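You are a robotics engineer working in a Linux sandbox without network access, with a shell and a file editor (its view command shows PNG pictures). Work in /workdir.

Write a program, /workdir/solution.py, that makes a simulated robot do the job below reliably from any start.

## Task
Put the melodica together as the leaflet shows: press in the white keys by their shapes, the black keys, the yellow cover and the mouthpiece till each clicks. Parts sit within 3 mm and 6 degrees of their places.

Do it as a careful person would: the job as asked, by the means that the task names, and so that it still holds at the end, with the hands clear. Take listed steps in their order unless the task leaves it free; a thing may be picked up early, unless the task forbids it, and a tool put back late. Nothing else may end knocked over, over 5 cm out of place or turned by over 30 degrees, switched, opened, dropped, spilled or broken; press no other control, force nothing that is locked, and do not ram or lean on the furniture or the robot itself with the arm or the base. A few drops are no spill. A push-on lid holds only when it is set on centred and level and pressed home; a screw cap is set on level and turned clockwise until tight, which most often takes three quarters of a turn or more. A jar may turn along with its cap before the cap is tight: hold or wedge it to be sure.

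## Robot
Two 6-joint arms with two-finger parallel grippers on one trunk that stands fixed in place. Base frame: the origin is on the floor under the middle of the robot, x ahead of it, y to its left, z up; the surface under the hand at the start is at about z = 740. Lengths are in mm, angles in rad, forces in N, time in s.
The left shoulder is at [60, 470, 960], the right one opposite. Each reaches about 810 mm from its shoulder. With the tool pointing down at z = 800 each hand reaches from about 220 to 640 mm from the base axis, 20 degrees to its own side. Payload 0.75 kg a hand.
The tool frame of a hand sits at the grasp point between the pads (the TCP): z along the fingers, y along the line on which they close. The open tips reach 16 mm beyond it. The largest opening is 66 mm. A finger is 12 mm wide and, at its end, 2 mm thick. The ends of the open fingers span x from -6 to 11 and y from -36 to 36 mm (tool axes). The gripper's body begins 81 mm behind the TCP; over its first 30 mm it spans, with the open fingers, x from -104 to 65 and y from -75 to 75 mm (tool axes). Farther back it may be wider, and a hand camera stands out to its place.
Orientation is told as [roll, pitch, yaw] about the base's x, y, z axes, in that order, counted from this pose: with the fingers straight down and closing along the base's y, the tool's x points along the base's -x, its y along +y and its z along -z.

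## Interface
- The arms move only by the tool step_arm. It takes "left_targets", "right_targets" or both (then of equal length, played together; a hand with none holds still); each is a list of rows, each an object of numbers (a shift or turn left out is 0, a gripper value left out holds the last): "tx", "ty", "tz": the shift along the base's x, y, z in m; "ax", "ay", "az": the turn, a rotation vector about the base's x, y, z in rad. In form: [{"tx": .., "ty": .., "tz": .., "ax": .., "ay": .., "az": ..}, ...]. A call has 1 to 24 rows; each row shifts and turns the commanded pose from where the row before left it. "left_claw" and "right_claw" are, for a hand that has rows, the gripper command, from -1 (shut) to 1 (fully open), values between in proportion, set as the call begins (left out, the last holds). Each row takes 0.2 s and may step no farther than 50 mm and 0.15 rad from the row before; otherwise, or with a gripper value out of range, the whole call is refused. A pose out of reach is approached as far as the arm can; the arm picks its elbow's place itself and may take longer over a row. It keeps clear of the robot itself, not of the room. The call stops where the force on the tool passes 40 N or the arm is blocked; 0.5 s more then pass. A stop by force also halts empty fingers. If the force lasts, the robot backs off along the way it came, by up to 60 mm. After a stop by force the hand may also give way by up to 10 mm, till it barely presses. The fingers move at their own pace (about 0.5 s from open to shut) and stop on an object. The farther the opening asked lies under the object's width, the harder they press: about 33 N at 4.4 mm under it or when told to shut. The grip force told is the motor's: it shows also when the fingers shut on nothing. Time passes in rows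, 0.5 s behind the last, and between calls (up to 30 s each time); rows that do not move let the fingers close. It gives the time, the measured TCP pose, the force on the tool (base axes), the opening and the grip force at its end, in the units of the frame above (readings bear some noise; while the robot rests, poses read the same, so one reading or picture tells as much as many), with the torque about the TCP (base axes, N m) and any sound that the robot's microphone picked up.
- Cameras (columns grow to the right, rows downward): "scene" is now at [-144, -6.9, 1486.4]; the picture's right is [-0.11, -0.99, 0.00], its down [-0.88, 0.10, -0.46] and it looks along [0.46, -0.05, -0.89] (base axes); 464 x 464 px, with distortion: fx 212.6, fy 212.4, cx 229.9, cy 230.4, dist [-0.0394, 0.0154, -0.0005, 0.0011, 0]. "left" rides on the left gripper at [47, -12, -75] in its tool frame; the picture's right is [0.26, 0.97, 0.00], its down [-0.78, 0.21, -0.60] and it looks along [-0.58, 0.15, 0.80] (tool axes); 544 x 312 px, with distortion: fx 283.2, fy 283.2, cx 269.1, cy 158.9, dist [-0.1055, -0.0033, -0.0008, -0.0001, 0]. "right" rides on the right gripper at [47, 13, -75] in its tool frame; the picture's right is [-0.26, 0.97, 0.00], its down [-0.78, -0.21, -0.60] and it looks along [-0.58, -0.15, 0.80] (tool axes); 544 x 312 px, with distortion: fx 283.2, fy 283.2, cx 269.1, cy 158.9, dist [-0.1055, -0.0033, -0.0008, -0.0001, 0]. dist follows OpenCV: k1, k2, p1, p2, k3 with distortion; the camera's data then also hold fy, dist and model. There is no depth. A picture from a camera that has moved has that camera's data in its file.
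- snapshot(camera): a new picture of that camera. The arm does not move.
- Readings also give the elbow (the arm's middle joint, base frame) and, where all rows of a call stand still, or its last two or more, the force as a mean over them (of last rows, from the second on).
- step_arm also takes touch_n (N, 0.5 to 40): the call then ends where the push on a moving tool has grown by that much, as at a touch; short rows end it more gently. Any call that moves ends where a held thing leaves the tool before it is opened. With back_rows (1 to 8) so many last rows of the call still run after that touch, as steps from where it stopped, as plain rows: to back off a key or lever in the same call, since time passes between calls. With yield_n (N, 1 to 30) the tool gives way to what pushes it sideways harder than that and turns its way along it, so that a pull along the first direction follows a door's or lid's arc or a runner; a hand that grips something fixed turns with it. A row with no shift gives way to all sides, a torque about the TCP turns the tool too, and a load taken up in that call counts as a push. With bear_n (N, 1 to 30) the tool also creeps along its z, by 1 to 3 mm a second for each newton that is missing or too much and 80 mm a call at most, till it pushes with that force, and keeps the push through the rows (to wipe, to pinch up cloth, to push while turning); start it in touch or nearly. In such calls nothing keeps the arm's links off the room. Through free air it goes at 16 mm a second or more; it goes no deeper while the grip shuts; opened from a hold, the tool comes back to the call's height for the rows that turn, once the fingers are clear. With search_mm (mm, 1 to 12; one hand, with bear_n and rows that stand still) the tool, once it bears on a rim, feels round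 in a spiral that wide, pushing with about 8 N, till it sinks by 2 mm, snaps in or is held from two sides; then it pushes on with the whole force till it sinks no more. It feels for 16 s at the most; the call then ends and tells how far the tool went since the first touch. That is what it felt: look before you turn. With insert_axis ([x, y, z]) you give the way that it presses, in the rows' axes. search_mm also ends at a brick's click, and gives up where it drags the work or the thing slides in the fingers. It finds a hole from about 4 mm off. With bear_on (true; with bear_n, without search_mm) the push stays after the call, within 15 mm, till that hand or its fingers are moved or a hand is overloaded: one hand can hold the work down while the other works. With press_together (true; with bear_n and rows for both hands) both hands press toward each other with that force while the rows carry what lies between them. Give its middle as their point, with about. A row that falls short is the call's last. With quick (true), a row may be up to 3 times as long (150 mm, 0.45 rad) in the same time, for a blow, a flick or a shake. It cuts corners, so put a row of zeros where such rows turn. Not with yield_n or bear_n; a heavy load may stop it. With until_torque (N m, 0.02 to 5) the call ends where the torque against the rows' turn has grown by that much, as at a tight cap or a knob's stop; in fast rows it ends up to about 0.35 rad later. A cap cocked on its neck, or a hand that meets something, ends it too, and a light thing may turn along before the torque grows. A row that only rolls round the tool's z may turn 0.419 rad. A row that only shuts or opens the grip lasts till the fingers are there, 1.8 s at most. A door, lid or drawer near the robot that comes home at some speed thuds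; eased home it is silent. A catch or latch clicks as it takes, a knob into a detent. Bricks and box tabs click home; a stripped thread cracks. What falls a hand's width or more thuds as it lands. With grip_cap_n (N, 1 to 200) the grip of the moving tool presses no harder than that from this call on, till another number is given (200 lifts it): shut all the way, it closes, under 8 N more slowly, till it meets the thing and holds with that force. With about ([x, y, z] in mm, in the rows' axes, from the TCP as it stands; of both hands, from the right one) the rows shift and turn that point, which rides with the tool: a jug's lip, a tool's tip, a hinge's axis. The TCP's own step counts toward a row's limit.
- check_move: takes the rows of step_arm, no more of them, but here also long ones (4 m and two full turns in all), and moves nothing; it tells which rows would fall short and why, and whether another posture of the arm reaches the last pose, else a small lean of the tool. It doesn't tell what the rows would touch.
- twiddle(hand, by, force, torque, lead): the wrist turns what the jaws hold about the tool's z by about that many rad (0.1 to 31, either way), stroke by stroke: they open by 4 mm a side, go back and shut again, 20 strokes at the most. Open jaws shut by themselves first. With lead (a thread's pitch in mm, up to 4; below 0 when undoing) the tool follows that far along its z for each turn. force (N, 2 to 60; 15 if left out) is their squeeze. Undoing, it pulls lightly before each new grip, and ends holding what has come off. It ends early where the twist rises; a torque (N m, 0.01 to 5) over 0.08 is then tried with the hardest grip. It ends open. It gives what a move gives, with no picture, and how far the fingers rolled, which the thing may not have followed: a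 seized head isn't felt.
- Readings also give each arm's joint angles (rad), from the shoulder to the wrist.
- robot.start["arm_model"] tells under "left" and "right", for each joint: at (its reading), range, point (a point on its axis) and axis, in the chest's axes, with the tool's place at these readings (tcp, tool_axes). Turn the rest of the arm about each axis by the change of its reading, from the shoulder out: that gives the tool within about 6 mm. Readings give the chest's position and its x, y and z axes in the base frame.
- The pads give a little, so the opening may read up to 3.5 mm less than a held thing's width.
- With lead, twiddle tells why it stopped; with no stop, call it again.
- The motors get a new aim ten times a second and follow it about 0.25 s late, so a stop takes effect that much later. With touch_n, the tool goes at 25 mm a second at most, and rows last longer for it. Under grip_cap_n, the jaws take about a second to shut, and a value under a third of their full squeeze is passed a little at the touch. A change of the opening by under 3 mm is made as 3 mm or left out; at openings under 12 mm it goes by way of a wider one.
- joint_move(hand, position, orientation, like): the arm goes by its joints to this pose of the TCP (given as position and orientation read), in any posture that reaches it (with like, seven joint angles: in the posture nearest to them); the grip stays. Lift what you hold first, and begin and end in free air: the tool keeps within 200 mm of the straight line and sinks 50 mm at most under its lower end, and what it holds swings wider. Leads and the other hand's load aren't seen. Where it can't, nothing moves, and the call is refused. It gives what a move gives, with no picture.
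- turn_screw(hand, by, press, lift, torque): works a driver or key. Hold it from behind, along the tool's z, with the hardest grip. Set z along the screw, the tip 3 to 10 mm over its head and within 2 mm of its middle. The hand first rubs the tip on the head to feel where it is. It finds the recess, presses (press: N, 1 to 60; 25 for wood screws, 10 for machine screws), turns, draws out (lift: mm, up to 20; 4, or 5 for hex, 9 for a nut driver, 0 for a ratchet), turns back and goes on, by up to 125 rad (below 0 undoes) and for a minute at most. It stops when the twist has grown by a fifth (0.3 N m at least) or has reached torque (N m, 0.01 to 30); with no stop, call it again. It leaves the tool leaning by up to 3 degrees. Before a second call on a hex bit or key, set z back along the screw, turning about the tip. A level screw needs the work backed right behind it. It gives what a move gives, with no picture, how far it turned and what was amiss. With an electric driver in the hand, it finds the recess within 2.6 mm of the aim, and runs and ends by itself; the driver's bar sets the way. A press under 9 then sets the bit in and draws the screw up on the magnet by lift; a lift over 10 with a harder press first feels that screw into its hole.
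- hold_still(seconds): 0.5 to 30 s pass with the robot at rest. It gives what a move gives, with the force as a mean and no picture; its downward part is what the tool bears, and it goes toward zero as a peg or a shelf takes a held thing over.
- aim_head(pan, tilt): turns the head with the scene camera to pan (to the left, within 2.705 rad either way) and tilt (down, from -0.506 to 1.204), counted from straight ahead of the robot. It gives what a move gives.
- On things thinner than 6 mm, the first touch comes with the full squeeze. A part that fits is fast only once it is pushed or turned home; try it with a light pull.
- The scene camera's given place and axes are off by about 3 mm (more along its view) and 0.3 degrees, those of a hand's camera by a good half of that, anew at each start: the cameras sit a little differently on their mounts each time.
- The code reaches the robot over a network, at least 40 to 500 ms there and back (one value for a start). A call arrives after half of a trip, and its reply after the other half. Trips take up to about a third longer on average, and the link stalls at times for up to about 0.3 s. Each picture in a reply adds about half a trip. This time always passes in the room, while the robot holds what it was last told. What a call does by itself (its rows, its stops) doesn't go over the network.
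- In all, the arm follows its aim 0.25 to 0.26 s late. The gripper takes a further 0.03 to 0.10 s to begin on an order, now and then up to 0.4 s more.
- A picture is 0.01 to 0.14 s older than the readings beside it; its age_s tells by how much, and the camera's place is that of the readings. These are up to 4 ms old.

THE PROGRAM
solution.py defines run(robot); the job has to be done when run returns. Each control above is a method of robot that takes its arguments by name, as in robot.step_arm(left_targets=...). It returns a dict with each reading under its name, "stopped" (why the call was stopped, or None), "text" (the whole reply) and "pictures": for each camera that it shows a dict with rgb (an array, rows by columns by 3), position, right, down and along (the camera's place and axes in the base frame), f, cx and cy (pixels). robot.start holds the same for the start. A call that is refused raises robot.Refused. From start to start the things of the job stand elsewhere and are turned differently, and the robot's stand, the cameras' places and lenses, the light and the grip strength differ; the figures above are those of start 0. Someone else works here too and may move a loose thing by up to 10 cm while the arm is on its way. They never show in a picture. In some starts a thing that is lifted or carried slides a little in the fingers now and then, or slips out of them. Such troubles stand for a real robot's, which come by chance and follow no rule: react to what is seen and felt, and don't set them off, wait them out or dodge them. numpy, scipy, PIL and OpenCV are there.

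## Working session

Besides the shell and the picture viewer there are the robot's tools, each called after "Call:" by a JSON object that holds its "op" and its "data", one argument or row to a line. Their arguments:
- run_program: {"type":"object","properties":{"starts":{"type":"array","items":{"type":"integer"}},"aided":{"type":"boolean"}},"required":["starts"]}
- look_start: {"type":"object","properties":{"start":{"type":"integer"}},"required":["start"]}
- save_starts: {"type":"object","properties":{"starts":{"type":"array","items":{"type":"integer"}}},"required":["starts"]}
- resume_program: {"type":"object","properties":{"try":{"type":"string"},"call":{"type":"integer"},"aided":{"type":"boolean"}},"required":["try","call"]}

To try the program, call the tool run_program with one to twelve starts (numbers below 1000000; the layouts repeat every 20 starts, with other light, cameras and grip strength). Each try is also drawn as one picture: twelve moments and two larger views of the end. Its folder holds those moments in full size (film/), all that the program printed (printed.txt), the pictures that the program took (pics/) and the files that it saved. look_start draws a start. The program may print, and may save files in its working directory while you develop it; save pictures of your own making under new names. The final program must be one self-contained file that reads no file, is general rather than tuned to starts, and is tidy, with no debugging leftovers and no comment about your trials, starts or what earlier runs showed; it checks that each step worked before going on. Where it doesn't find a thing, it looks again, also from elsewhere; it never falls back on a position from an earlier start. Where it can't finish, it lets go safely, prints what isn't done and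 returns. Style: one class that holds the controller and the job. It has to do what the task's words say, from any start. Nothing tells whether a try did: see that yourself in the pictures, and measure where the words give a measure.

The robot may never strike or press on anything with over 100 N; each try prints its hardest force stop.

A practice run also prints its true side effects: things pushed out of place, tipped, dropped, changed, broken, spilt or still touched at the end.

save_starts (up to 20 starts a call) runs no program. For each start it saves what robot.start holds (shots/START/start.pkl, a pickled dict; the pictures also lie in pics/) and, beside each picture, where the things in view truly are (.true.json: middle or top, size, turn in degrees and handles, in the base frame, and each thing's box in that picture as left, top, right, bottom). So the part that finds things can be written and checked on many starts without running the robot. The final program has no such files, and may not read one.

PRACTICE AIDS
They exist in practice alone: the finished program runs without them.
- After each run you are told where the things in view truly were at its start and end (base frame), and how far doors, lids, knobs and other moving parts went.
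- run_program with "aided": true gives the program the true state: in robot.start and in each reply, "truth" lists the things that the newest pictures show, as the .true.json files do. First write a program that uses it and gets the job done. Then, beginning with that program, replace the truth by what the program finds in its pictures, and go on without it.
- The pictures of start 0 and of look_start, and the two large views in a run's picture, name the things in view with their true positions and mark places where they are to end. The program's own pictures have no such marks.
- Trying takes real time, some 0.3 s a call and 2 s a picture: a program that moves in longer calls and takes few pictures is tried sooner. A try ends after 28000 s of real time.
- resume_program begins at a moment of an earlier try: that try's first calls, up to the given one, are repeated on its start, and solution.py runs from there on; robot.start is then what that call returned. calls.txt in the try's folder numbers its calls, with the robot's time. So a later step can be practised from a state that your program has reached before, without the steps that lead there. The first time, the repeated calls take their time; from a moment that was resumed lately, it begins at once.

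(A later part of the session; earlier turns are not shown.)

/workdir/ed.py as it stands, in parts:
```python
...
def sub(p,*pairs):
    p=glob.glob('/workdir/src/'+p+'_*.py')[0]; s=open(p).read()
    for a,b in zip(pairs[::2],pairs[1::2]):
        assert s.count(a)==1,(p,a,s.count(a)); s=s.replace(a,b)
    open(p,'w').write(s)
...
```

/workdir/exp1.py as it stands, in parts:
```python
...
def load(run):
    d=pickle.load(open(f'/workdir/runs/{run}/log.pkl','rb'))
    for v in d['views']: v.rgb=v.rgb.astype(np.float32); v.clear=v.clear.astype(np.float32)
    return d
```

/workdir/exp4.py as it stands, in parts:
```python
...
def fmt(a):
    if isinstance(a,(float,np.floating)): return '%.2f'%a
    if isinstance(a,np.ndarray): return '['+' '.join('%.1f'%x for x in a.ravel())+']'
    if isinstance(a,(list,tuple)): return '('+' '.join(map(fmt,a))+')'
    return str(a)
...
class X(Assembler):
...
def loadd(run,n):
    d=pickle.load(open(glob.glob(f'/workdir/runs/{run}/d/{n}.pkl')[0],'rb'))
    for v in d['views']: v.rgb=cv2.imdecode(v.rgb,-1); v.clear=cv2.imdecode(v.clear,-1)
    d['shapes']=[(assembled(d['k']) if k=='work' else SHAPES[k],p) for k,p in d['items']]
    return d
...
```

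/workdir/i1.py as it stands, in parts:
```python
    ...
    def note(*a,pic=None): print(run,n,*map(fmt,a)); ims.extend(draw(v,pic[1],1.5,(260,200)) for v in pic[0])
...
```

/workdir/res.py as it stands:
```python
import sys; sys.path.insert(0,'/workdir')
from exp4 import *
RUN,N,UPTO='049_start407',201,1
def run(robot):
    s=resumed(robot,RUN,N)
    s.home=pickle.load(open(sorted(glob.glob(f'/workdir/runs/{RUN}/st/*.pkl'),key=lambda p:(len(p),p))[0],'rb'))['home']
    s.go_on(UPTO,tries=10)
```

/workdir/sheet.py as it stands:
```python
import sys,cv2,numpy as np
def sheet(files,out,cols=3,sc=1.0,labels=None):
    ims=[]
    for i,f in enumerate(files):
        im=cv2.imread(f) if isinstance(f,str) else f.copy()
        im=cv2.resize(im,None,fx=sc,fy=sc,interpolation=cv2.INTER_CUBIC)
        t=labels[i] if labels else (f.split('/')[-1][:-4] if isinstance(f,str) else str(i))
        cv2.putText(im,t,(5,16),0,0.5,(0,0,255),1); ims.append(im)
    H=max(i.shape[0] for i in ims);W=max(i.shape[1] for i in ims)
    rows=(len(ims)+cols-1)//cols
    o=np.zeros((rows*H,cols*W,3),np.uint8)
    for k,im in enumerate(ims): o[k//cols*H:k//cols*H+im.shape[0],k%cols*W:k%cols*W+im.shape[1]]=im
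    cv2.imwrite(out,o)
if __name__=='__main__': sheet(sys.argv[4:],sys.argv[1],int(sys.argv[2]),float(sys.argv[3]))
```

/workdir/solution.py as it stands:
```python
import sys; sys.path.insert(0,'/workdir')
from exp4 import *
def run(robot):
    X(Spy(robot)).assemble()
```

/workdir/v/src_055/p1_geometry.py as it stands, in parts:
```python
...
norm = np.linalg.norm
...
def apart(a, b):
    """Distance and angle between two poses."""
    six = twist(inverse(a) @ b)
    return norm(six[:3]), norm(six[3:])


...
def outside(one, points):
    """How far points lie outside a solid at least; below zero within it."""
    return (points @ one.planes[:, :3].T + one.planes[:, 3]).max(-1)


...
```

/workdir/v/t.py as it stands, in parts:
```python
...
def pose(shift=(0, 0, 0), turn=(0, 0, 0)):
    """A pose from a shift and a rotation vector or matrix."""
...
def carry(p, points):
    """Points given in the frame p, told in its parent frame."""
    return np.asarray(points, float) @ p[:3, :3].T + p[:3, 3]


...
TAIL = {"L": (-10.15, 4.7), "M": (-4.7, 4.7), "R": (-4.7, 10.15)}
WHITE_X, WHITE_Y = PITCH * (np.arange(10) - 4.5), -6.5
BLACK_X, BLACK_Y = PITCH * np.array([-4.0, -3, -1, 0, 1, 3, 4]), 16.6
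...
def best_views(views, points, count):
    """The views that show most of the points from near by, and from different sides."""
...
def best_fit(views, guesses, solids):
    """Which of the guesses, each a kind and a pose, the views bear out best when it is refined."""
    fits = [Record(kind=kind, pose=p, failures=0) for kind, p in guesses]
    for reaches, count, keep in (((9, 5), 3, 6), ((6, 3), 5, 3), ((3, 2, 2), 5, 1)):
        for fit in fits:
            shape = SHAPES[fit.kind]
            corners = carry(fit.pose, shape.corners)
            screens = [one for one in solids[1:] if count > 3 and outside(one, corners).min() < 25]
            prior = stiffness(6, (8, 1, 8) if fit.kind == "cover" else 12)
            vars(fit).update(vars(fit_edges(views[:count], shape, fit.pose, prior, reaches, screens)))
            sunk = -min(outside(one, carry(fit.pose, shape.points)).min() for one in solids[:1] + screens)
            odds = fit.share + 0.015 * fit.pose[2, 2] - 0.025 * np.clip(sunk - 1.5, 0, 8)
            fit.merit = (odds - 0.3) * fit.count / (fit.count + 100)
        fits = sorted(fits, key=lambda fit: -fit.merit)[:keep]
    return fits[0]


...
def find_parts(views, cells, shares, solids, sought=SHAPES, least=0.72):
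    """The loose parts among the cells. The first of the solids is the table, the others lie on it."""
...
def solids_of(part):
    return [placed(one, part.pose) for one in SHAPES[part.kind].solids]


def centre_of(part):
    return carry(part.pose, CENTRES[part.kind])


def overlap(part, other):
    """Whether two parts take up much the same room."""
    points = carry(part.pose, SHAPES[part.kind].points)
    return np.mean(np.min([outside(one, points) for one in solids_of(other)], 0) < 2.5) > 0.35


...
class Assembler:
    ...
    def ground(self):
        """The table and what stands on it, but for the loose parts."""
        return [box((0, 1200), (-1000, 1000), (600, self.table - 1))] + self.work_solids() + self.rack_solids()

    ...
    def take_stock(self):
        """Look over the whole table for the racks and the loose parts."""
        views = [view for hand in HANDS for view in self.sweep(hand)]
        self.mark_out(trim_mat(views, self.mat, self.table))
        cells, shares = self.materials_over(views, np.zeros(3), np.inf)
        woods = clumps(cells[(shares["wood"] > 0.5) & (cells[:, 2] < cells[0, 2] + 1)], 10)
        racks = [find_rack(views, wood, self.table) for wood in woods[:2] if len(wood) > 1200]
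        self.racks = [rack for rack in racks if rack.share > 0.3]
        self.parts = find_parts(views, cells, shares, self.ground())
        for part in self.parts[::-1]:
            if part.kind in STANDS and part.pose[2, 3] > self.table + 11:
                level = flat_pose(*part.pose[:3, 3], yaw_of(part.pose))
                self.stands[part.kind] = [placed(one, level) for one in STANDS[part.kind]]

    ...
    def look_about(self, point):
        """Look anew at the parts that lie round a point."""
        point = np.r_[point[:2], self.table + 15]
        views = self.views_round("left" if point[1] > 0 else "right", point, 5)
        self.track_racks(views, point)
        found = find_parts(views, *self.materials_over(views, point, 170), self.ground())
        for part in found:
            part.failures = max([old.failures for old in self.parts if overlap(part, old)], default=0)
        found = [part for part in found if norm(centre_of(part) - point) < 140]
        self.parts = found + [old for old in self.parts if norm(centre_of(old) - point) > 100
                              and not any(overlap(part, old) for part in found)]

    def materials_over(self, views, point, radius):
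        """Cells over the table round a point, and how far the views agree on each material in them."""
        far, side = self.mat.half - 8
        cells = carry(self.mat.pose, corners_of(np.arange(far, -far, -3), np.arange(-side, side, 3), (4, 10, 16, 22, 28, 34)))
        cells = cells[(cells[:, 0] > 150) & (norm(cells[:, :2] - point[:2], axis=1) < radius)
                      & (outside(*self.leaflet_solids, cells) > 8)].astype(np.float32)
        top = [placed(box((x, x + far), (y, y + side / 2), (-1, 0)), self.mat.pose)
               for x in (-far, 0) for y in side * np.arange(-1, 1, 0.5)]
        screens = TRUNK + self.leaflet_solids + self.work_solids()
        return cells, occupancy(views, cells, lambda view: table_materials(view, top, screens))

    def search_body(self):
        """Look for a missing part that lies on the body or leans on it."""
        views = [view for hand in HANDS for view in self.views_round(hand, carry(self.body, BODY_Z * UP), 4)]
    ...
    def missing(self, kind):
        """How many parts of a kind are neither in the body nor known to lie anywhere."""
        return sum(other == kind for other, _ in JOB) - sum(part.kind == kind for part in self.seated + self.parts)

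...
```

View /workdir/v/a.png

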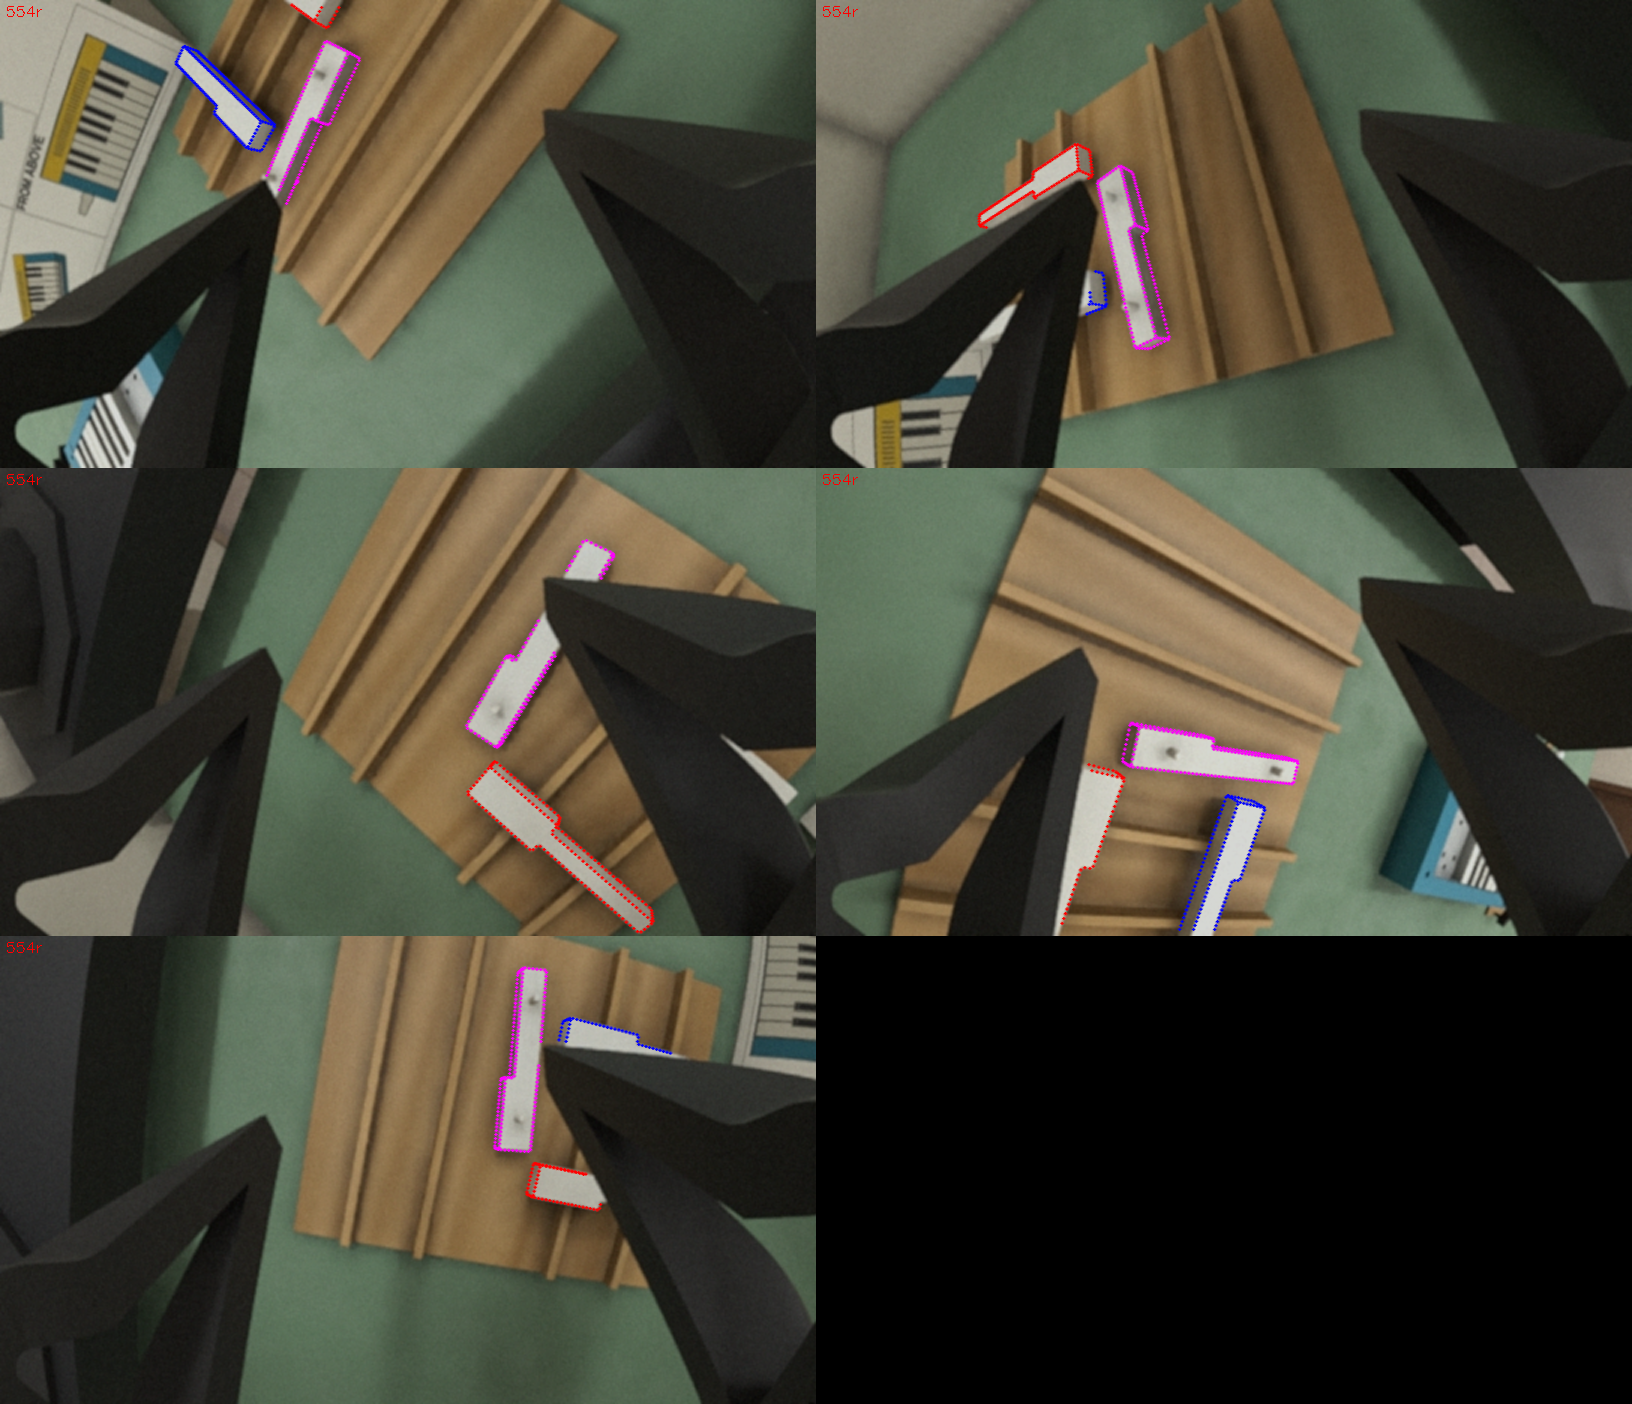

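```bash
cd /workdir && grep -n "def solid" -A22 src/p1_geometry.py; grep -n "def outside" -A8 src/p1_geometry.py; grep -n "def placed" -A8 src/p1_geometry.py; grep -n "def wanted" -A8 src/p7_planning.py; cat exp4.py; cat ed.py
```

```text
197:def solid(points):
198-    """The convex hull of points: its corners, face planes and edges."""
199-    points = np.asarray(points, float)
200-    hull = ConvexHull(points)
201-    edges, faces = [], []
202-    for i, (simplex, neighbours) in enumerate(zip(hull.simplices, hull.neighbors)):
203-        for k, j in enumerate(neighbours):
204-            if j > i and hull.equations[i, :3] @ hull.equations[j, :3] < 0.99999:
205-                edges.append(points[np.delete(simplex, k)])
206-                faces.append(hull.equations[[i, j], :3])
207-    planes = np.unique(hull.equations.round(5) + 0.0, axis=0)
208-    return Record(corners=points[hull.vertices], planes=planes,
209-                  edges=np.array(edges), faces=np.array(faces))
210-
211-
212-def corners_of(xs, ys, zs):
213-    return np.array(list(itertools.product(xs, ys, zs)), float)
214-
215-
216-def box(xs, ys, zs):
217-    return solid(corners_of(xs, ys, zs))
218-
219-
237:def outside(one, points):
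238-    """How far points lie outside a solid at least; below zero within it."""
239-    return (points @ one.planes[:, :3].T + one.planes[:, 3]).max(-1)
240-
241-
242-def skin(solids, step):
243-    """Points about a step apart on the solids' surfaces, their corners among them."""
244-    points = [one.corners for one in solids]
245-    count = sum(map(len, points))
230:def placed(one, p):
231-    """A solid carried to a pose, without its edges."""
232-    normals = one.planes[:, :3] @ p[:3, :3].T
233-    return Record(corners=carry(p, one.corners),
234-                  planes=np.c_[normals, one.planes[:, 3] - normals @ p[:3, 3]])
235-
236-
237-def outside(one, points):
238-    """How far points lie outside a solid at least; below zero within it."""
160:    def wanted(self, kind):
161-        """The parts of which one is to be taken next."""
162-        return [part for part in self.parts if self.on_body(part)] or [part for part in self.parts if part.kind == kind]
163-
164-    def choose_pick(self, kind, seat):
165-        """The part, hand and hold with which a seat is filled most easily; the search is widened if none is easy."""
166-        options = [(part, hand, self.picks(hand, part)) for part in self.wanted(kind) if part.kind == kind for hand in HANDS]
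167-        for part, _, holds in options:
168-            holds.cost += self.doubt_costs(part, holds)
from exp3 import *
import dev,os
dev.U=U
def fmt(a):
    if isinstance(a,(float,np.floating)): return '%.2f'%a
    if isinstance(a,np.ndarray): return '['+' '.join('%.1f'%x for x in a.ravel())+']'
    if isinstance(a,(list,tuple)): return '('+' '.join(map(fmt,a))+')'
    return str(a)
def state(s): return {k:v for k,v in vars(s).items() if k not in('robot','reading')}
class X(Assembler):
    def note(s,*a,pic=None,views=None):
        n=s.robot.n
        print('#%d t%.0f'%(n,s.reading['time_s']),*map(fmt,a),file=open('trace.txt','a'))
        if a[0]=='SETBACK': print('#%d k%d'%(n,len(s.seated)),a[1],file=open('setbacks.txt','a'))
        if pic:
            os.makedirs('d',exist_ok=True); names={id(v):k for k,v in SHAPES.items()}
            V=[Record(**vars(v)|dict(rgb=cv2.imencode('.png',v.rgb)[1],clear=cv2.imencode('.png',v.clear)[1])) for v in pic[0]]
            pickle.dump(dict(views=V,items=[(names.get(id(sh),'work'),p) for sh,p in pic[1]],k=len(s.seated),body=s.body,held={h:s.arms[h].held for h in HANDS},tools={h:s.tool(h) for h in HANDS}),open('d/%d.pkl'%n,'wb'))
        if views: pickle.dump(dict(views=views,things=list(s.robot.things.values()),state=state(s),n=n),open('scan%s.pkl'%(n if s.seated or s.racks else ''),'wb'))
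    def mark(s):
        os.makedirs('st',exist_ok=True); pickle.dump(state(s),open('st/%d.pkl'%s.robot.n,'wb')); s.note('MARK',len(s.seated),'cpu',time.process_time())
    def mount(s,kind,seat):
        s.mark(); Assembler.mount(s,kind,seat)
    def go_on(s,upto=19,tries=8):
        trouble=None
        for kind,seat in JOB[len(s.seated):upto]: trouble=trouble or s.persist(tries,s.mount,kind,seat)
        s.mark(); s.finish(trouble)
def resumed(robot,run,n):
    s=X.__new__(X); vars(s).update(pickle.load(open(f'/workdir/runs/{run}/st/{n}.pkl','rb'))); s.robot=Spy(robot); s.robot.n=n
    s.reading=robot.start
    for a in s.arms.values(): a.size=(312,544,3)
    if 'left_width' not in s.reading: s.reading=s.robot.hold_still(seconds=0.5)
    return s
def loadd(run,n):
    d=pickle.load(open(glob.glob(f'/workdir/runs/{run}/d/{n}.pkl')[0],'rb'))
    for v in d['views']: v.rgb=cv2.imdecode(v.rgb,-1); v.clear=cv2.imdecode(v.clear,-1)
    d['shapes']=[(assembled(d['k']) if k=='work' else SHAPES[k],p) for k,p in d['items']]
    return d
def midway(robot,run,mark,n):
    s=resumed(robot,run,mark); d=loadd(run,n); s.body=d['body']; s.robot.n=n; s.reading=s.robot.hold_still(seconds=0.5)
    for h in HANDS: s.arms[h].held=d['held'][h]; s.arms[h].q=backward(h,s.read_tool(h)); s.forget_command(h)
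    return s
def verdict(s):
    T=s.robot.snapshot(camera='scene').get('truth')
    if not T or not s.seated: return
    pickle.dump(T,open('end.pkl','wb'))
    T=[t for t in T if t['name'].endswith(('key','cover','mouthpiece'))]; B=np.array([t['centre'] for t in T])
    C=np.array([carry(s.body@p.pose,(SHAPES[p.kind].corners.min(0)+SHAPES[p.kind].corners.max(0))/2) for p in s.seated]); i=cKDTree(B).query(C)[1]
    E=(B[i]-C)@s.body[:3,:3]; E-=np.median(E,0)
    print('END',' '.join('%s%.0f,%.0f,%.0f/%d'%(p.kind[0],*e,T[j]['tilt']) for p,e,j in zip(s.seated,E,i) if abs(e).max()>1.3 or T[j]['tilt']>0 or p.kind in STANDS))
import glob
def sub(p,*pairs):
    p=glob.glob('/workdir/src/'+p+'_*.py')[0]; s=open(p).read()
    for a,b in zip(pairs[::2],pairs[1::2]):
        assert s.count(a)==1,(p,a,s.count(a)); s=s.replace(a,b)
    open(p,'w').write(s)
def redef(p,name,text):
    """replace the def of that name (method or function) by text"""
    import re
    p=glob.glob('/workdir/src/'+p+'_*.py')[0]; L=open(p).read().split('\n')
    i=[k for k,l in enumerate(L) if re.match(r' {0,4}def %s\('%name,l)]; assert len(i)==1,(name,i); i=i[0]; ind=len(L[i])-len(L[i].lstrip()); j=i+1
    while j<len(L) and (not L[j].strip() or len(L[j])-len(L[j].lstrip())>ind): j+=1
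    while not L[j-1].strip(): j-=1
    open(p,'w').write('\n'.join(L[:i]+text.strip('\n').split('\n')+L[j:]))
```

```bash
cd /workdir && cat > g1.py <<'E'
from exp4 import *
import sys
run,mark,n=sys.argv[1:4]
s=X.__new__(X); vars(s).update(pickle.load(open(f'runs/{run}/st/{mark}.pkl','rb'))); s.note=lambda *a,**k:None
d=loadd(run,n)
for k,p in d['items']:
    if k not in TAIL: continue
    part=Record(kind=k,pose=p); c=centre_of(part)
    near=best_views(d['views'],carry(p,SHAPES[k].points),5)
    out=[]
    for k2,flip in ((k,0),({'L':'R','R':'L','M':'M'}[k],1)):
        q=p@pose((0,0,6))@pose(turn=(0,np.pi*flip,0))@pose((0,0,-6))
        f=best_fit(near,[(k2,q)],s.ground()); out+=[k2,f.share,f.count,f.merit]
    print(fmt(c),fmt(p[2,2]),fmt(out))
E
python g1.py 055_start615 138 149; python g1.py 055_start615 542 554; grep -n "def fit_edges" -A62 src/p3_vision.py
```

```text
[474.2 -357.3 762.8] 1.00 (M 0.93 688 0.57 M 0.85 755 0.47)
[475.5 -267.0 762.9] 1.00 (R 0.92 634 0.55 L 0.81 728 0.44)
[478.7 -309.0 762.9] 1.00 (R 0.90 774 0.55 L 0.79 898 0.43)
[331.1 -309.1 762.8] 1.00 (L 0.91 560 0.53 R 0.79 642 0.41)
[353.2 -180.3 749.9] -0.01 (M 0.89 754 0.52 M 0.83 731 0.43)
[479.4 -221.5 762.6] 1.00 (R 0.87 684 0.51 L 0.76 794 0.39)
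[331.0 -263.2 762.7] 1.00 (M 0.87 649 0.51 M 0.77 724 0.40)
[332.9 -353.4 763.2] 1.00 (L 0.92 410 0.51 R 0.85 429 0.43)
[399.2 -283.4 750.9] 1.00 (R 0.84 713 0.45 L 0.80 843 0.43)
[328.2 -312.7 759.2] 1.00 (L 0.91 560 0.53 R 0.79 642 0.41)
[473.9 -357.0 763.0] 1.00 (M 0.94 436 0.53 M 0.82 507 0.42)
[398.9 -283.3 750.8] 1.00 (R 0.92 560 0.51 L 0.86 670 0.48)
[474.9 -266.7 763.1] 1.00 (R 0.92 363 0.50 L 0.81 417 0.40)
179:def fit_edges(views, shape, start, prior, reaches=(8, 5, 3, 2, 2), screens=(), mean=None):
180-    """Refine a shape's pose so that its edges lie on those in the views.
181-
182-    The prior, an information matrix in the shape's axes, pulls toward mean
183-    (the start if left out). The result's share tells how much of the visible
184-    outline was found where the pose has it. Each of several views may be off
185-    by a pixel or so against the others.
186-    """
187-    p, mean = start, start if mean is None else mean
188-    information, count, share = prior, 0, 0.0
189-    for reach in reaches:
190-        found = [edge_equations(view, shape, p, reach, screens) for view in views]
191-        rows, offset, weight = (np.concatenate([getattr(one, name) for one in found])
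192-                                for name in ("rows", "offset", "weight"))
193-        count = len(offset)
194-        if count < 8:
195-            return Record(pose=p, share=0.0, count=count, information=prior)
196-        rows = np.hstack([rows, block_diag(*[one.edges.normal for one in found])])
197-        known = block_diag(prior, np.eye(2 * len(views)) * (6 if len(views) > 1 else 1e6))
198-        drift = np.r_[twist(inverse(mean) @ p), np.zeros(2 * len(views))]
199-        step = np.zeros(len(drift))
200-        for scale in np.maximum(reach * np.array([0.6, 0.4, 0.25, 0.2]), 0.4):
201-            trust = weight / (1 + ((offset - rows @ step) / scale) ** 2) ** 2 / max(scale, 0.6) ** 2
202-            information = known + rows.T @ (rows * trust[:, None])
203-            step = np.linalg.solve(information, rows.T @ (trust * offset) - known @ drift)
204-        p = p @ untwist(step[:6])
205-        share = np.mean((weight > 0) * np.exp(-0.5 * ((offset - rows @ step) / 0.9) ** 2))
206-    return Record(pose=p, share=share, count=count, information=information[:6, :6])
207-
208-
209-def end_evidence(views, kind, p, screens):
210-    """How well a part's ends, shoulders and pegs show where the pose has them."""
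211-    total = 0.0
212-    for view in views:
213-        found = edge_equations(view, shaded(kind, True), p, 3, screens)
214-        slope = np.abs(found.edges.slope[:, LENGTHWISE[kind]])
215-        hit = np.sqrt(found.weight) * np.exp(-0.5 * found.offset ** 2 / (0.6 ** 2 + (0.4 * slope) ** 2))
216-        total += np.minimum(slope / 0.8, 1) @ (hit - 0.15)
217-    return total
218-
219-
220-def fit_part(views, kind, expected, prior, screens=(), other_starts=()):
221-    """A part's pose from near by. Its long edges fit wherever it lies along them, so that is
222-    searched by itself; the result's lead tells how clearly the place beats all others."""
223-    def fit_from(start):
224-        return max((fit_edges(views, shaded(kind), start, prior, reaches, screens)
225-                    for reaches in ((12, 8, 5, 3, 2), (5, 3, 2))), key=lambda fit: fit.share)
226-
227-    first = best = fit_from(expected)
228-    for start in other_starts:
229-        if best.share > 0.7:
230-            break
231-        fit = fit_from(start)
232-        if fit.share > max(first.share + 0.12, best.share) and fit.count > 0.6 * first.count:
233-            best = fit
234-    axis, shifts = np.eye(3)[LENGTHWISE[kind]], np.arange(-22, 23) * 0.7
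235-    moved = shifts - (inverse(best.pose) @ expected)[:3, 3] @ axis
236-    scores = np.array([end_evidence(views, kind, best.pose @ pose(shift * axis), screens) for shift in shifts])
237-    scores += 2.5 * np.exp(-0.5 * (moved / 2.5) ** 2)
238-    shift = shifts[scores.argmax()]
239-    if abs(shift) > 1:
240-        best = fit_edges(views, shaded(kind), best.pose @ pose(shift * axis), prior, (3, 2, 2), screens)
241-    best.lead = scores.max() - scores[np.abs(shifts - shift) > 2.5].max()
```

```bash
cd /workdir && cat > e_.py <<'E'
from ed import *
sub('p1','''def skin(solids, step):''','''def sunk_into(one, points):
    """How deep points reach into a solid, all that lies under it being solid too."""
    return -outside(Record(planes=one.planes[one.planes[:, 2] > -0.9]), points).min()


def skin(solids, step):''')
sub('p4','''            sunk = -min(outside(one, carry(fit.pose, shape.points)).min() for one in solids[:1] + screens)
''','''            sunk = max(sunk_into(one, carry(fit.pose, shape.points)) for one in solids[:1] + screens)
''','''    points = carry(part.pose, SHAPES[part.kind].points)
    return np.mean(np.min([outside(one, points) for one in solids_of(other)], 0) < 2.5) > 0.35''',
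'''    gaps = np.min([outside(one, carry(part.pose, SHAPES[part.kind].points)) for one in solids_of(other)], 0)
    return np.mean(gaps < 2.5) > 0.35 or norm(centre_of(part) - centre_of(other)) < 7''')
sub('p6','''        self.parts = find_parts(views, cells, shares, self.ground())
''','''        self.parts = find_parts(views, cells, shares, self.ground())
        self.count_keys(views, self.parts)
''','''                              and not any(overlap(part, old) for part in found)]
''','''                              and not any(overlap(part, old) for part in found)]
        self.count_keys(views, found)

    def count_keys(self, views, parts):
        """A white key on its back looks much like its mirror image upright: the count of each shape tells them apart."""
        for kind, mirror in ("LR", "RL"):
            if self.missing(kind) > 0 > self.missing(mirror):
                pairs = [(part, best_fit(near, [(kind, part.pose @ TURNED_OVER)], self.ground()))
                         for part in parts if part.kind == mirror
                         and (near := best_views(views, carry(part.pose, SHAPES[kind].points), 5))]
                for part, fit in sorted(pairs, key=lambda pair: pair[0].merit - pair[1].merit)[:1]:
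                    self.note("mirror", kind, centre_of(part), [one.merit - other.merit for one, other in pairs])
                    if fit.merit > part.merit - 0.09:
                        vars(part).update(vars(fit))
''')
sub('p2','''WHITE_X, WHITE_Y =''','''TURNED_OVER = pose((0, 0, 12), (0, np.pi, 0))
WHITE_X, WHITE_Y =''')
E
PYTHONPATH=. python e_.py && cat exp3.py | head -20; grep -n "^def pose" -A10 src/p1_geometry.py; cat build.py; python --version
```

```text
from dev import *
import traceback
U=np.array([1,1,1,57.3,57.3,57.3])
class Spy:
    def __init__(s,r): s.r=r; s.start=r.start; s.Refused=r.Refused; s.f=open('texts.txt','w'); s.n=0; s.things={}
    def __getattr__(s,k):
        def f(**kw):
            o=getattr(s.r,k)(**kw); s.n+=1
            if o.get('truth'):
                s.truth=o['truth']
                for t in o['truth']: s.things[t['name'],tuple(np.round(np.array(t['centre'])/3))]=t
            s.f.write('#%d %s %s\n%s\n'%(s.n,k,{a:(len(b) if 'targets' in a else b) for a,b in kw.items()},o['text'] if k!='snapshot' else '')); s.f.flush(); return o
        return f
def im(v): return v.rgb[:,:,::-1].copy()
def loadscan(k):
    d=pickle.load(open(sorted(glob.glob(f'/workdir/runs/*_start{k}/scan.pkl'))[-1],'rb')); s=Assembler.__new__(Assembler); vars(s).update(d['state'])
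    s.reading=dict(left_width=66,right_width=66); s.stands={}; s.clicks=0
    for a in s.arms.values(): a.offers=None; a.size=(312,544,3)
    if 'over' in d: s.mark_out([d['over']]); s.leaflet_solids=[placed(LEAFLET,s.leaflet)]; s.fixtures+=s.leaflet_solids
    s.standing=None; s.doubts=[]; s.body_astray=False
35:def pose(shift=(0, 0, 0), turn=(0, 0, 0)):
36-    """A pose from a shift and a rotation vector or matrix."""
37-    turn = np.asarray(turn, float)
38-    result = np.eye(4)
39-    result[:3, :3] = turn if turn.ndim == 2 else cv2.Rodrigues(turn)[0]
40-    result[:3, 3] = shift
41-    return result
42-
43-
44-def inverse(p):
45-    result = np.zeros_like(p)
import glob,re,sys,ast
s=''.join(open(f).read() for f in sorted(glob.glob('/workdir/src/p*.py')))
L=[l for l in s.split('\n') if not re.match(r'\s*(if \w+: )?self\.note\(',l)]
s='\n'.join(L)
assert 'note(' not in s and not re.search(r'\bU\b',s)
ast.parse(s)
open(sys.argv[1] if len(sys.argv)>1 else '/workdir/solution.py','w').write(s)
print(len(L),'lines; longest',max(map(len,L)))
Python 3.13.15
```

```bash
cd /workdir && nproc && cat > g2.py <<'E'
import os
os.environ['OMP_NUM_THREADS']=os.environ['OPENBLAS_NUM_THREADS']='1'
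from exp4 import *
import sys,re
from multiprocessing import Pool
jobs=[]
for pre in sys.argv[1:]:
  for r in sorted(glob.glob(f'runs/{pre}*')):
    if not os.path.exists(r+'/trace.txt'): continue
    mark=None
    for l in open(r+'/trace.txt'):
        w=l.split(); n=int(w[0][1:])
        if w[2]=='MARK': mark=n
        if w[2]=='about' and mark: jobs.append((r[5:],mark,n,np.array(list(map(float,re.search(r'\[(.*?)\]',l)[1].split())))))
def job(a):
    run,mark,n,point=a; cv2.setNumThreads(1)
    s=X.__new__(X); vars(s).update(pickle.load(open(f'runs/{run}/st/{mark}.pkl','rb'))); notes=[]; s.note=lambda *a,**k:notes.append(fmt(a)) if a[0]=='mirror' else None
    d=loadd(run,n); s.body=d['body']; s.views_round=lambda *a:d['views']
    s.look_about(point)
    old=[Record(kind=k,pose=p) for k,p in d['items']]; old=[o for o in old if norm(centre_of(o)-point)<100]
    new=[o for o in s.parts if norm(centre_of(o)-point)<100]
    same=lambda a,b:a.kind==b.kind and norm(centre_of(a)-centre_of(b))<3 and (a.kind=='mouthpiece' or a.pose[:3,2]@b.pose[:3,2]>0.9)
    f=lambda p:(p.kind,centre_of(p),p.pose[2,2],getattr(p,'share',''))
    A=[f(o) for o in old if not any(same(o,p) for p in s.parts)]; B=[f(o) for o in new if not any(same(o,p) for p in old)]
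    return f'{run} {n} {len(old)} OLD {fmt(A)} NEW {fmt(B)} {notes}' if A or B or notes else None
with Pool(8) as P:
    R=P.map(job,jobs,1)
print(len(R)); [print(r) for r in R if r]
E
time python g2.py 047 049 052 055
```

```text
2
73
055_start615 149 6 OLD ((R [399.2 -283.4 750.9] 1.00 )) NEW ((L [399.2 -283.4 750.9] -1.00 0.83)) []
055_start615 554 1 OLD ((R [398.9 -283.3 750.8] 1.00 )) NEW ((L [399.0 -283.3 750.8] -1.00 0.86)) []
real	1m18.674s
user	2m24.144s
sys	0m4.255s
```

```bash
cd /workdir && cat > g3.py <<'E'
from exp4 import *
import dev
dev.sunk_into=lambda one,points:-outside(one,points).min()
for mark,n,point in ((138,149,[422.9,-239.1,754.7]),(542,554,[328.2,-312.7,754.7])):
    s=X.__new__(X); vars(s).update(pickle.load(open(f'runs/055_start615/st/{mark}.pkl','rb'))); s.note=lambda *a,**k:print(fmt(a)) if a[0]=='mirror' else None
    d=loadd('055_start615',n); s.views_round=lambda *a:d['views']
    s.look_about(np.array(point)); print(fmt([(p.kind,centre_of(p),p.pose[2,2]) for p in s.parts if p.kind in TAIL]))
E
python g3.py; sed -i "s/^RUN,N,UPTO=.*/RUN,N,UPTO='055_start615',542,9/" res.py && cp res.py solution.py; cat dev.py
```

```text
(mirror L [399.2 -283.4 750.9] (0.11 0.12 0.12 0.03))
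((M [474.2 -357.3 762.8] 1.00) (R [475.5 -267.0 762.9] 1.00) (R [478.7 -309.0 762.9] 1.00) (L [331.1 -309.1 762.8] 1.00) (M [353.2 -180.3 749.9] -0.01) (R [479.4 -221.5 762.6] 1.00) (M [331.0 -263.2 762.7] 1.00) (L [399.2 -283.5 750.9] -1.00) (L [333.1 -353.2 763.0] 1.00) (M [477.8 -482.0 754.9] 1.00))
(mirror L [398.9 -283.3 750.8] (0.03))
((L [399.0 -283.3 750.8] -1.00) (M [474.2 -357.3 762.8] 1.00) (R [475.5 -267.0 762.9] 1.00))
import glob,pickle,json,time,sys
import linecache
_src=''.join(open(f).read() for f in sorted(glob.glob('/workdir/src/p*.py'))); linecache.cache['<all>']=(len(_src),None,_src.splitlines(True),'<all>'); exec(compile(_src,'<all>','exec'))
from sheet import sheet
np.set_printoptions(precision=2,suppress=True,linewidth=200)
def mkview(pic,p=None):
    return view_of(pic,balance([pic['rgb']]),lens_of(pic),camera_pose(pic) if p is None else p,[])
def draw(view,items,sc=2,crop=None,screens=()):
    im=cv2.resize(view.rgb[:,:,::-1],None,fx=sc,fy=sc,interpolation=cv2.INTER_CUBIC)
    allp=[]
    for k,(shape,p) in enumerate(items):
        e=visible_edges(view,shape,p,screens); allp.append(e.pixels)
        for u in (e.pixels+.5)*sc-.5: cv2.circle(im,tuple(np.round(u*16).astype(int)),16,[(0,0,255),(255,0,255),(255,0,0),(0,255,255)][k%4],-1,cv2.LINE_AA,4)
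    if crop:
        u=np.vstack(allp)*sc; c=(u.min(0)+u.max(0))/2 if len(u) else np.array(im.shape[1::-1])/2
        im=cv2.getRectSubPix(im,crop,tuple(map(float,np.round(c))))
    return im
def fit_dims(make,dims,obs,groups,tone,reaches=(8,6,4,3,2,2,2),dsig=3.0,keep=None):
    """obs: list of (view,group,key,screens); groups: list of [pose,prior]; make(dims,key)->shape"""
    names=list(dims); x=np.array([dims[k] for k in names],float); x0=x.copy(); n=len(x); g0=[g[0].copy() for g in groups]
    for reach in reaches:
        cache={};A=[];b=[];w=[]
        for view,g,key in obs:
            if key not in cache:
                s=make(dict(zip(names,x)),key); D=[]
                for k in range(n):
                    y=x.copy();y[k]+=.002; s2=make(dict(zip(names,y)),key)
                    d,j=cKDTree(s2.points).query(s.points); D.append((s2.points[j]-s.points)/.002*(d<.02)[:,None])
                cache[key]=s,np.array(D),cKDTree(s.points)
            s,D,tr=cache[key]; e=edge_equations(view,s,groups[g][0],reach,getattr(view,"scr",()))
            if not len(e.offset): continue
            j=tr.query(e.edges.points)[1]; r=np.zeros((len(j),n+6*len(groups)))
            r[:,:n]=np.einsum('knc,nc->nk',D[:,j],e.edges.slope); r[:,n+6*g:n+6*g+6]=e.rows
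            A.append(r);b.append(e.offset);w.append(e.weight*(keep(e.edges.points) if keep else 1))
        A=np.vstack(A);b=np.concatenate(b);w=np.concatenate(w)
        from scipy.linalg import block_diag
        P=block_diag(np.eye(n)/dsig**2,*[g[1] for g in groups]); dr=np.r_[x-x0,np.concatenate([twist(inverse(a)@g[0]) for a,g in zip(g0,groups)])]
        st=np.zeros(len(P))
        for sc in np.maximum(reach*np.array([.6,.4,.25,.2]),.4):
            t=w/(1+((b-A@st)/sc)**2)**2/max(sc,.6)**2; H=P+A.T@(A*t[:,None]); st=np.linalg.solve(H,A.T@(t*b)-P@dr)
        x+=st[:n]
        for k,g in enumerate(groups): g[0]=g[0]@untwist(st[n+6*k:n+6*k+6])
    r=(b-A@st)[w>.3]; sd=np.sqrt(np.diag(np.linalg.inv(H)))
    print('n',len(r),'mad',np.median(abs(r)).round(3),' '.join('%s=%.2f(%.2f)'%t for t in zip(names,x,sd)))
    return dict(zip(names,x))
```

Call:
{"op": "resume_program", "data": {
  "try": "055_start615",
  "call": 542
}}

```text
start 615: the program ran to its end; ended at 909 s after 105 calls; force stops 0; side effects: none; picture: runs/056_start615/film.png
truly, at the start (base frame, mm): melodica body middle [414.0, 70.0, 758.0], turned -96.0 degrees; white melodica key middle [331.0, -352.0, 758.0], turned -91.0 degrees; white melodica key middle [346.0, -178.0, 750.0], turned -100.0 degrees; white melodica key middle [472.0, -310.0, 758.0], turned -91.0 degrees; white melodica key middle [329.0, -397.0, 758.0], turned -91.0 degrees; white melodica key middle [333.0, -262.0, 758.0], turned -91.0 degrees; white melodica key middle [470.0, -355.0, 758.0], turned -91.0 degrees; white melodica key middle [474.0, -221.0, 758.0], turned -91.0 degrees; white melodica key middle [332.0, -307.0, 758.0], turned -91.0 degrees; white melodica key middle [476.0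, -481.0, 750.0], turned -85.0 degrees; white melodica key middle [473.0, -266.0, 758.0], turned -91.0 degrees; black melodica key middle [199.0, 276.0, 745.0], turned -19.0 degrees; black melodica key middle [385.0, 339.0, 763.0], turned -90.0 degrees; black melodica key middle [385.0, 294.0, 763.0], turned -90.0 degrees; black melodica key middle [385.0, 249.0, 763.0], turned -90.0 degrees; black melodica key middle [504.0, 444.0, 745.0], turned -35.0 degrees
truly, at the end (base frame, mm): melodica body middle [410.0, 69.0, 758.0], turned -96.0 degrees; white melodica key middle [413.0, 166.0, 766.0], turned -96.0 degrees; white melodica key middle [411.0, 145.0, 766.0], turned -96.0 degrees; white melodica key middle [399.0, 38.0, 766.0], turned -96.0 degrees; white melodica key middle [397.0, 16.0, 765.0], turned -96.0 degrees; white melodica key middle [404.0, 81.0, 766.0], turned -96.0 degrees; white melodica key middle [394.0, -5.0, 766.0], turned -96.0 degrees; white melodica key middle [408.0, 123.0, 766.0], turned -96.0 degrees; white melodica key middle [406.0, 102.0, 766.0], turned -96.0 degrees; white melodica key middle [401.0, 59.0, 765.0], turned -96.0 degrees; white melodica key middle [472.0, -265.0, 758.0], turned -91.0 degrees; black melodica key middle [385.0, 339.0, 763.0], turned -90.0 degrees; black melodica key middle [385.0, 294.0, 763.0], turned -90.0 degrees; black melodica key middle [385.0, 249.0, 763.0], turned -90.0 degrees; black melodica key middle [504.0, 444.0, 745.0], turned -35.0 degrees; black melodica key middle [481.0, 339.0, 763.0], turned -90.0 degrees
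All parts are in place.
```

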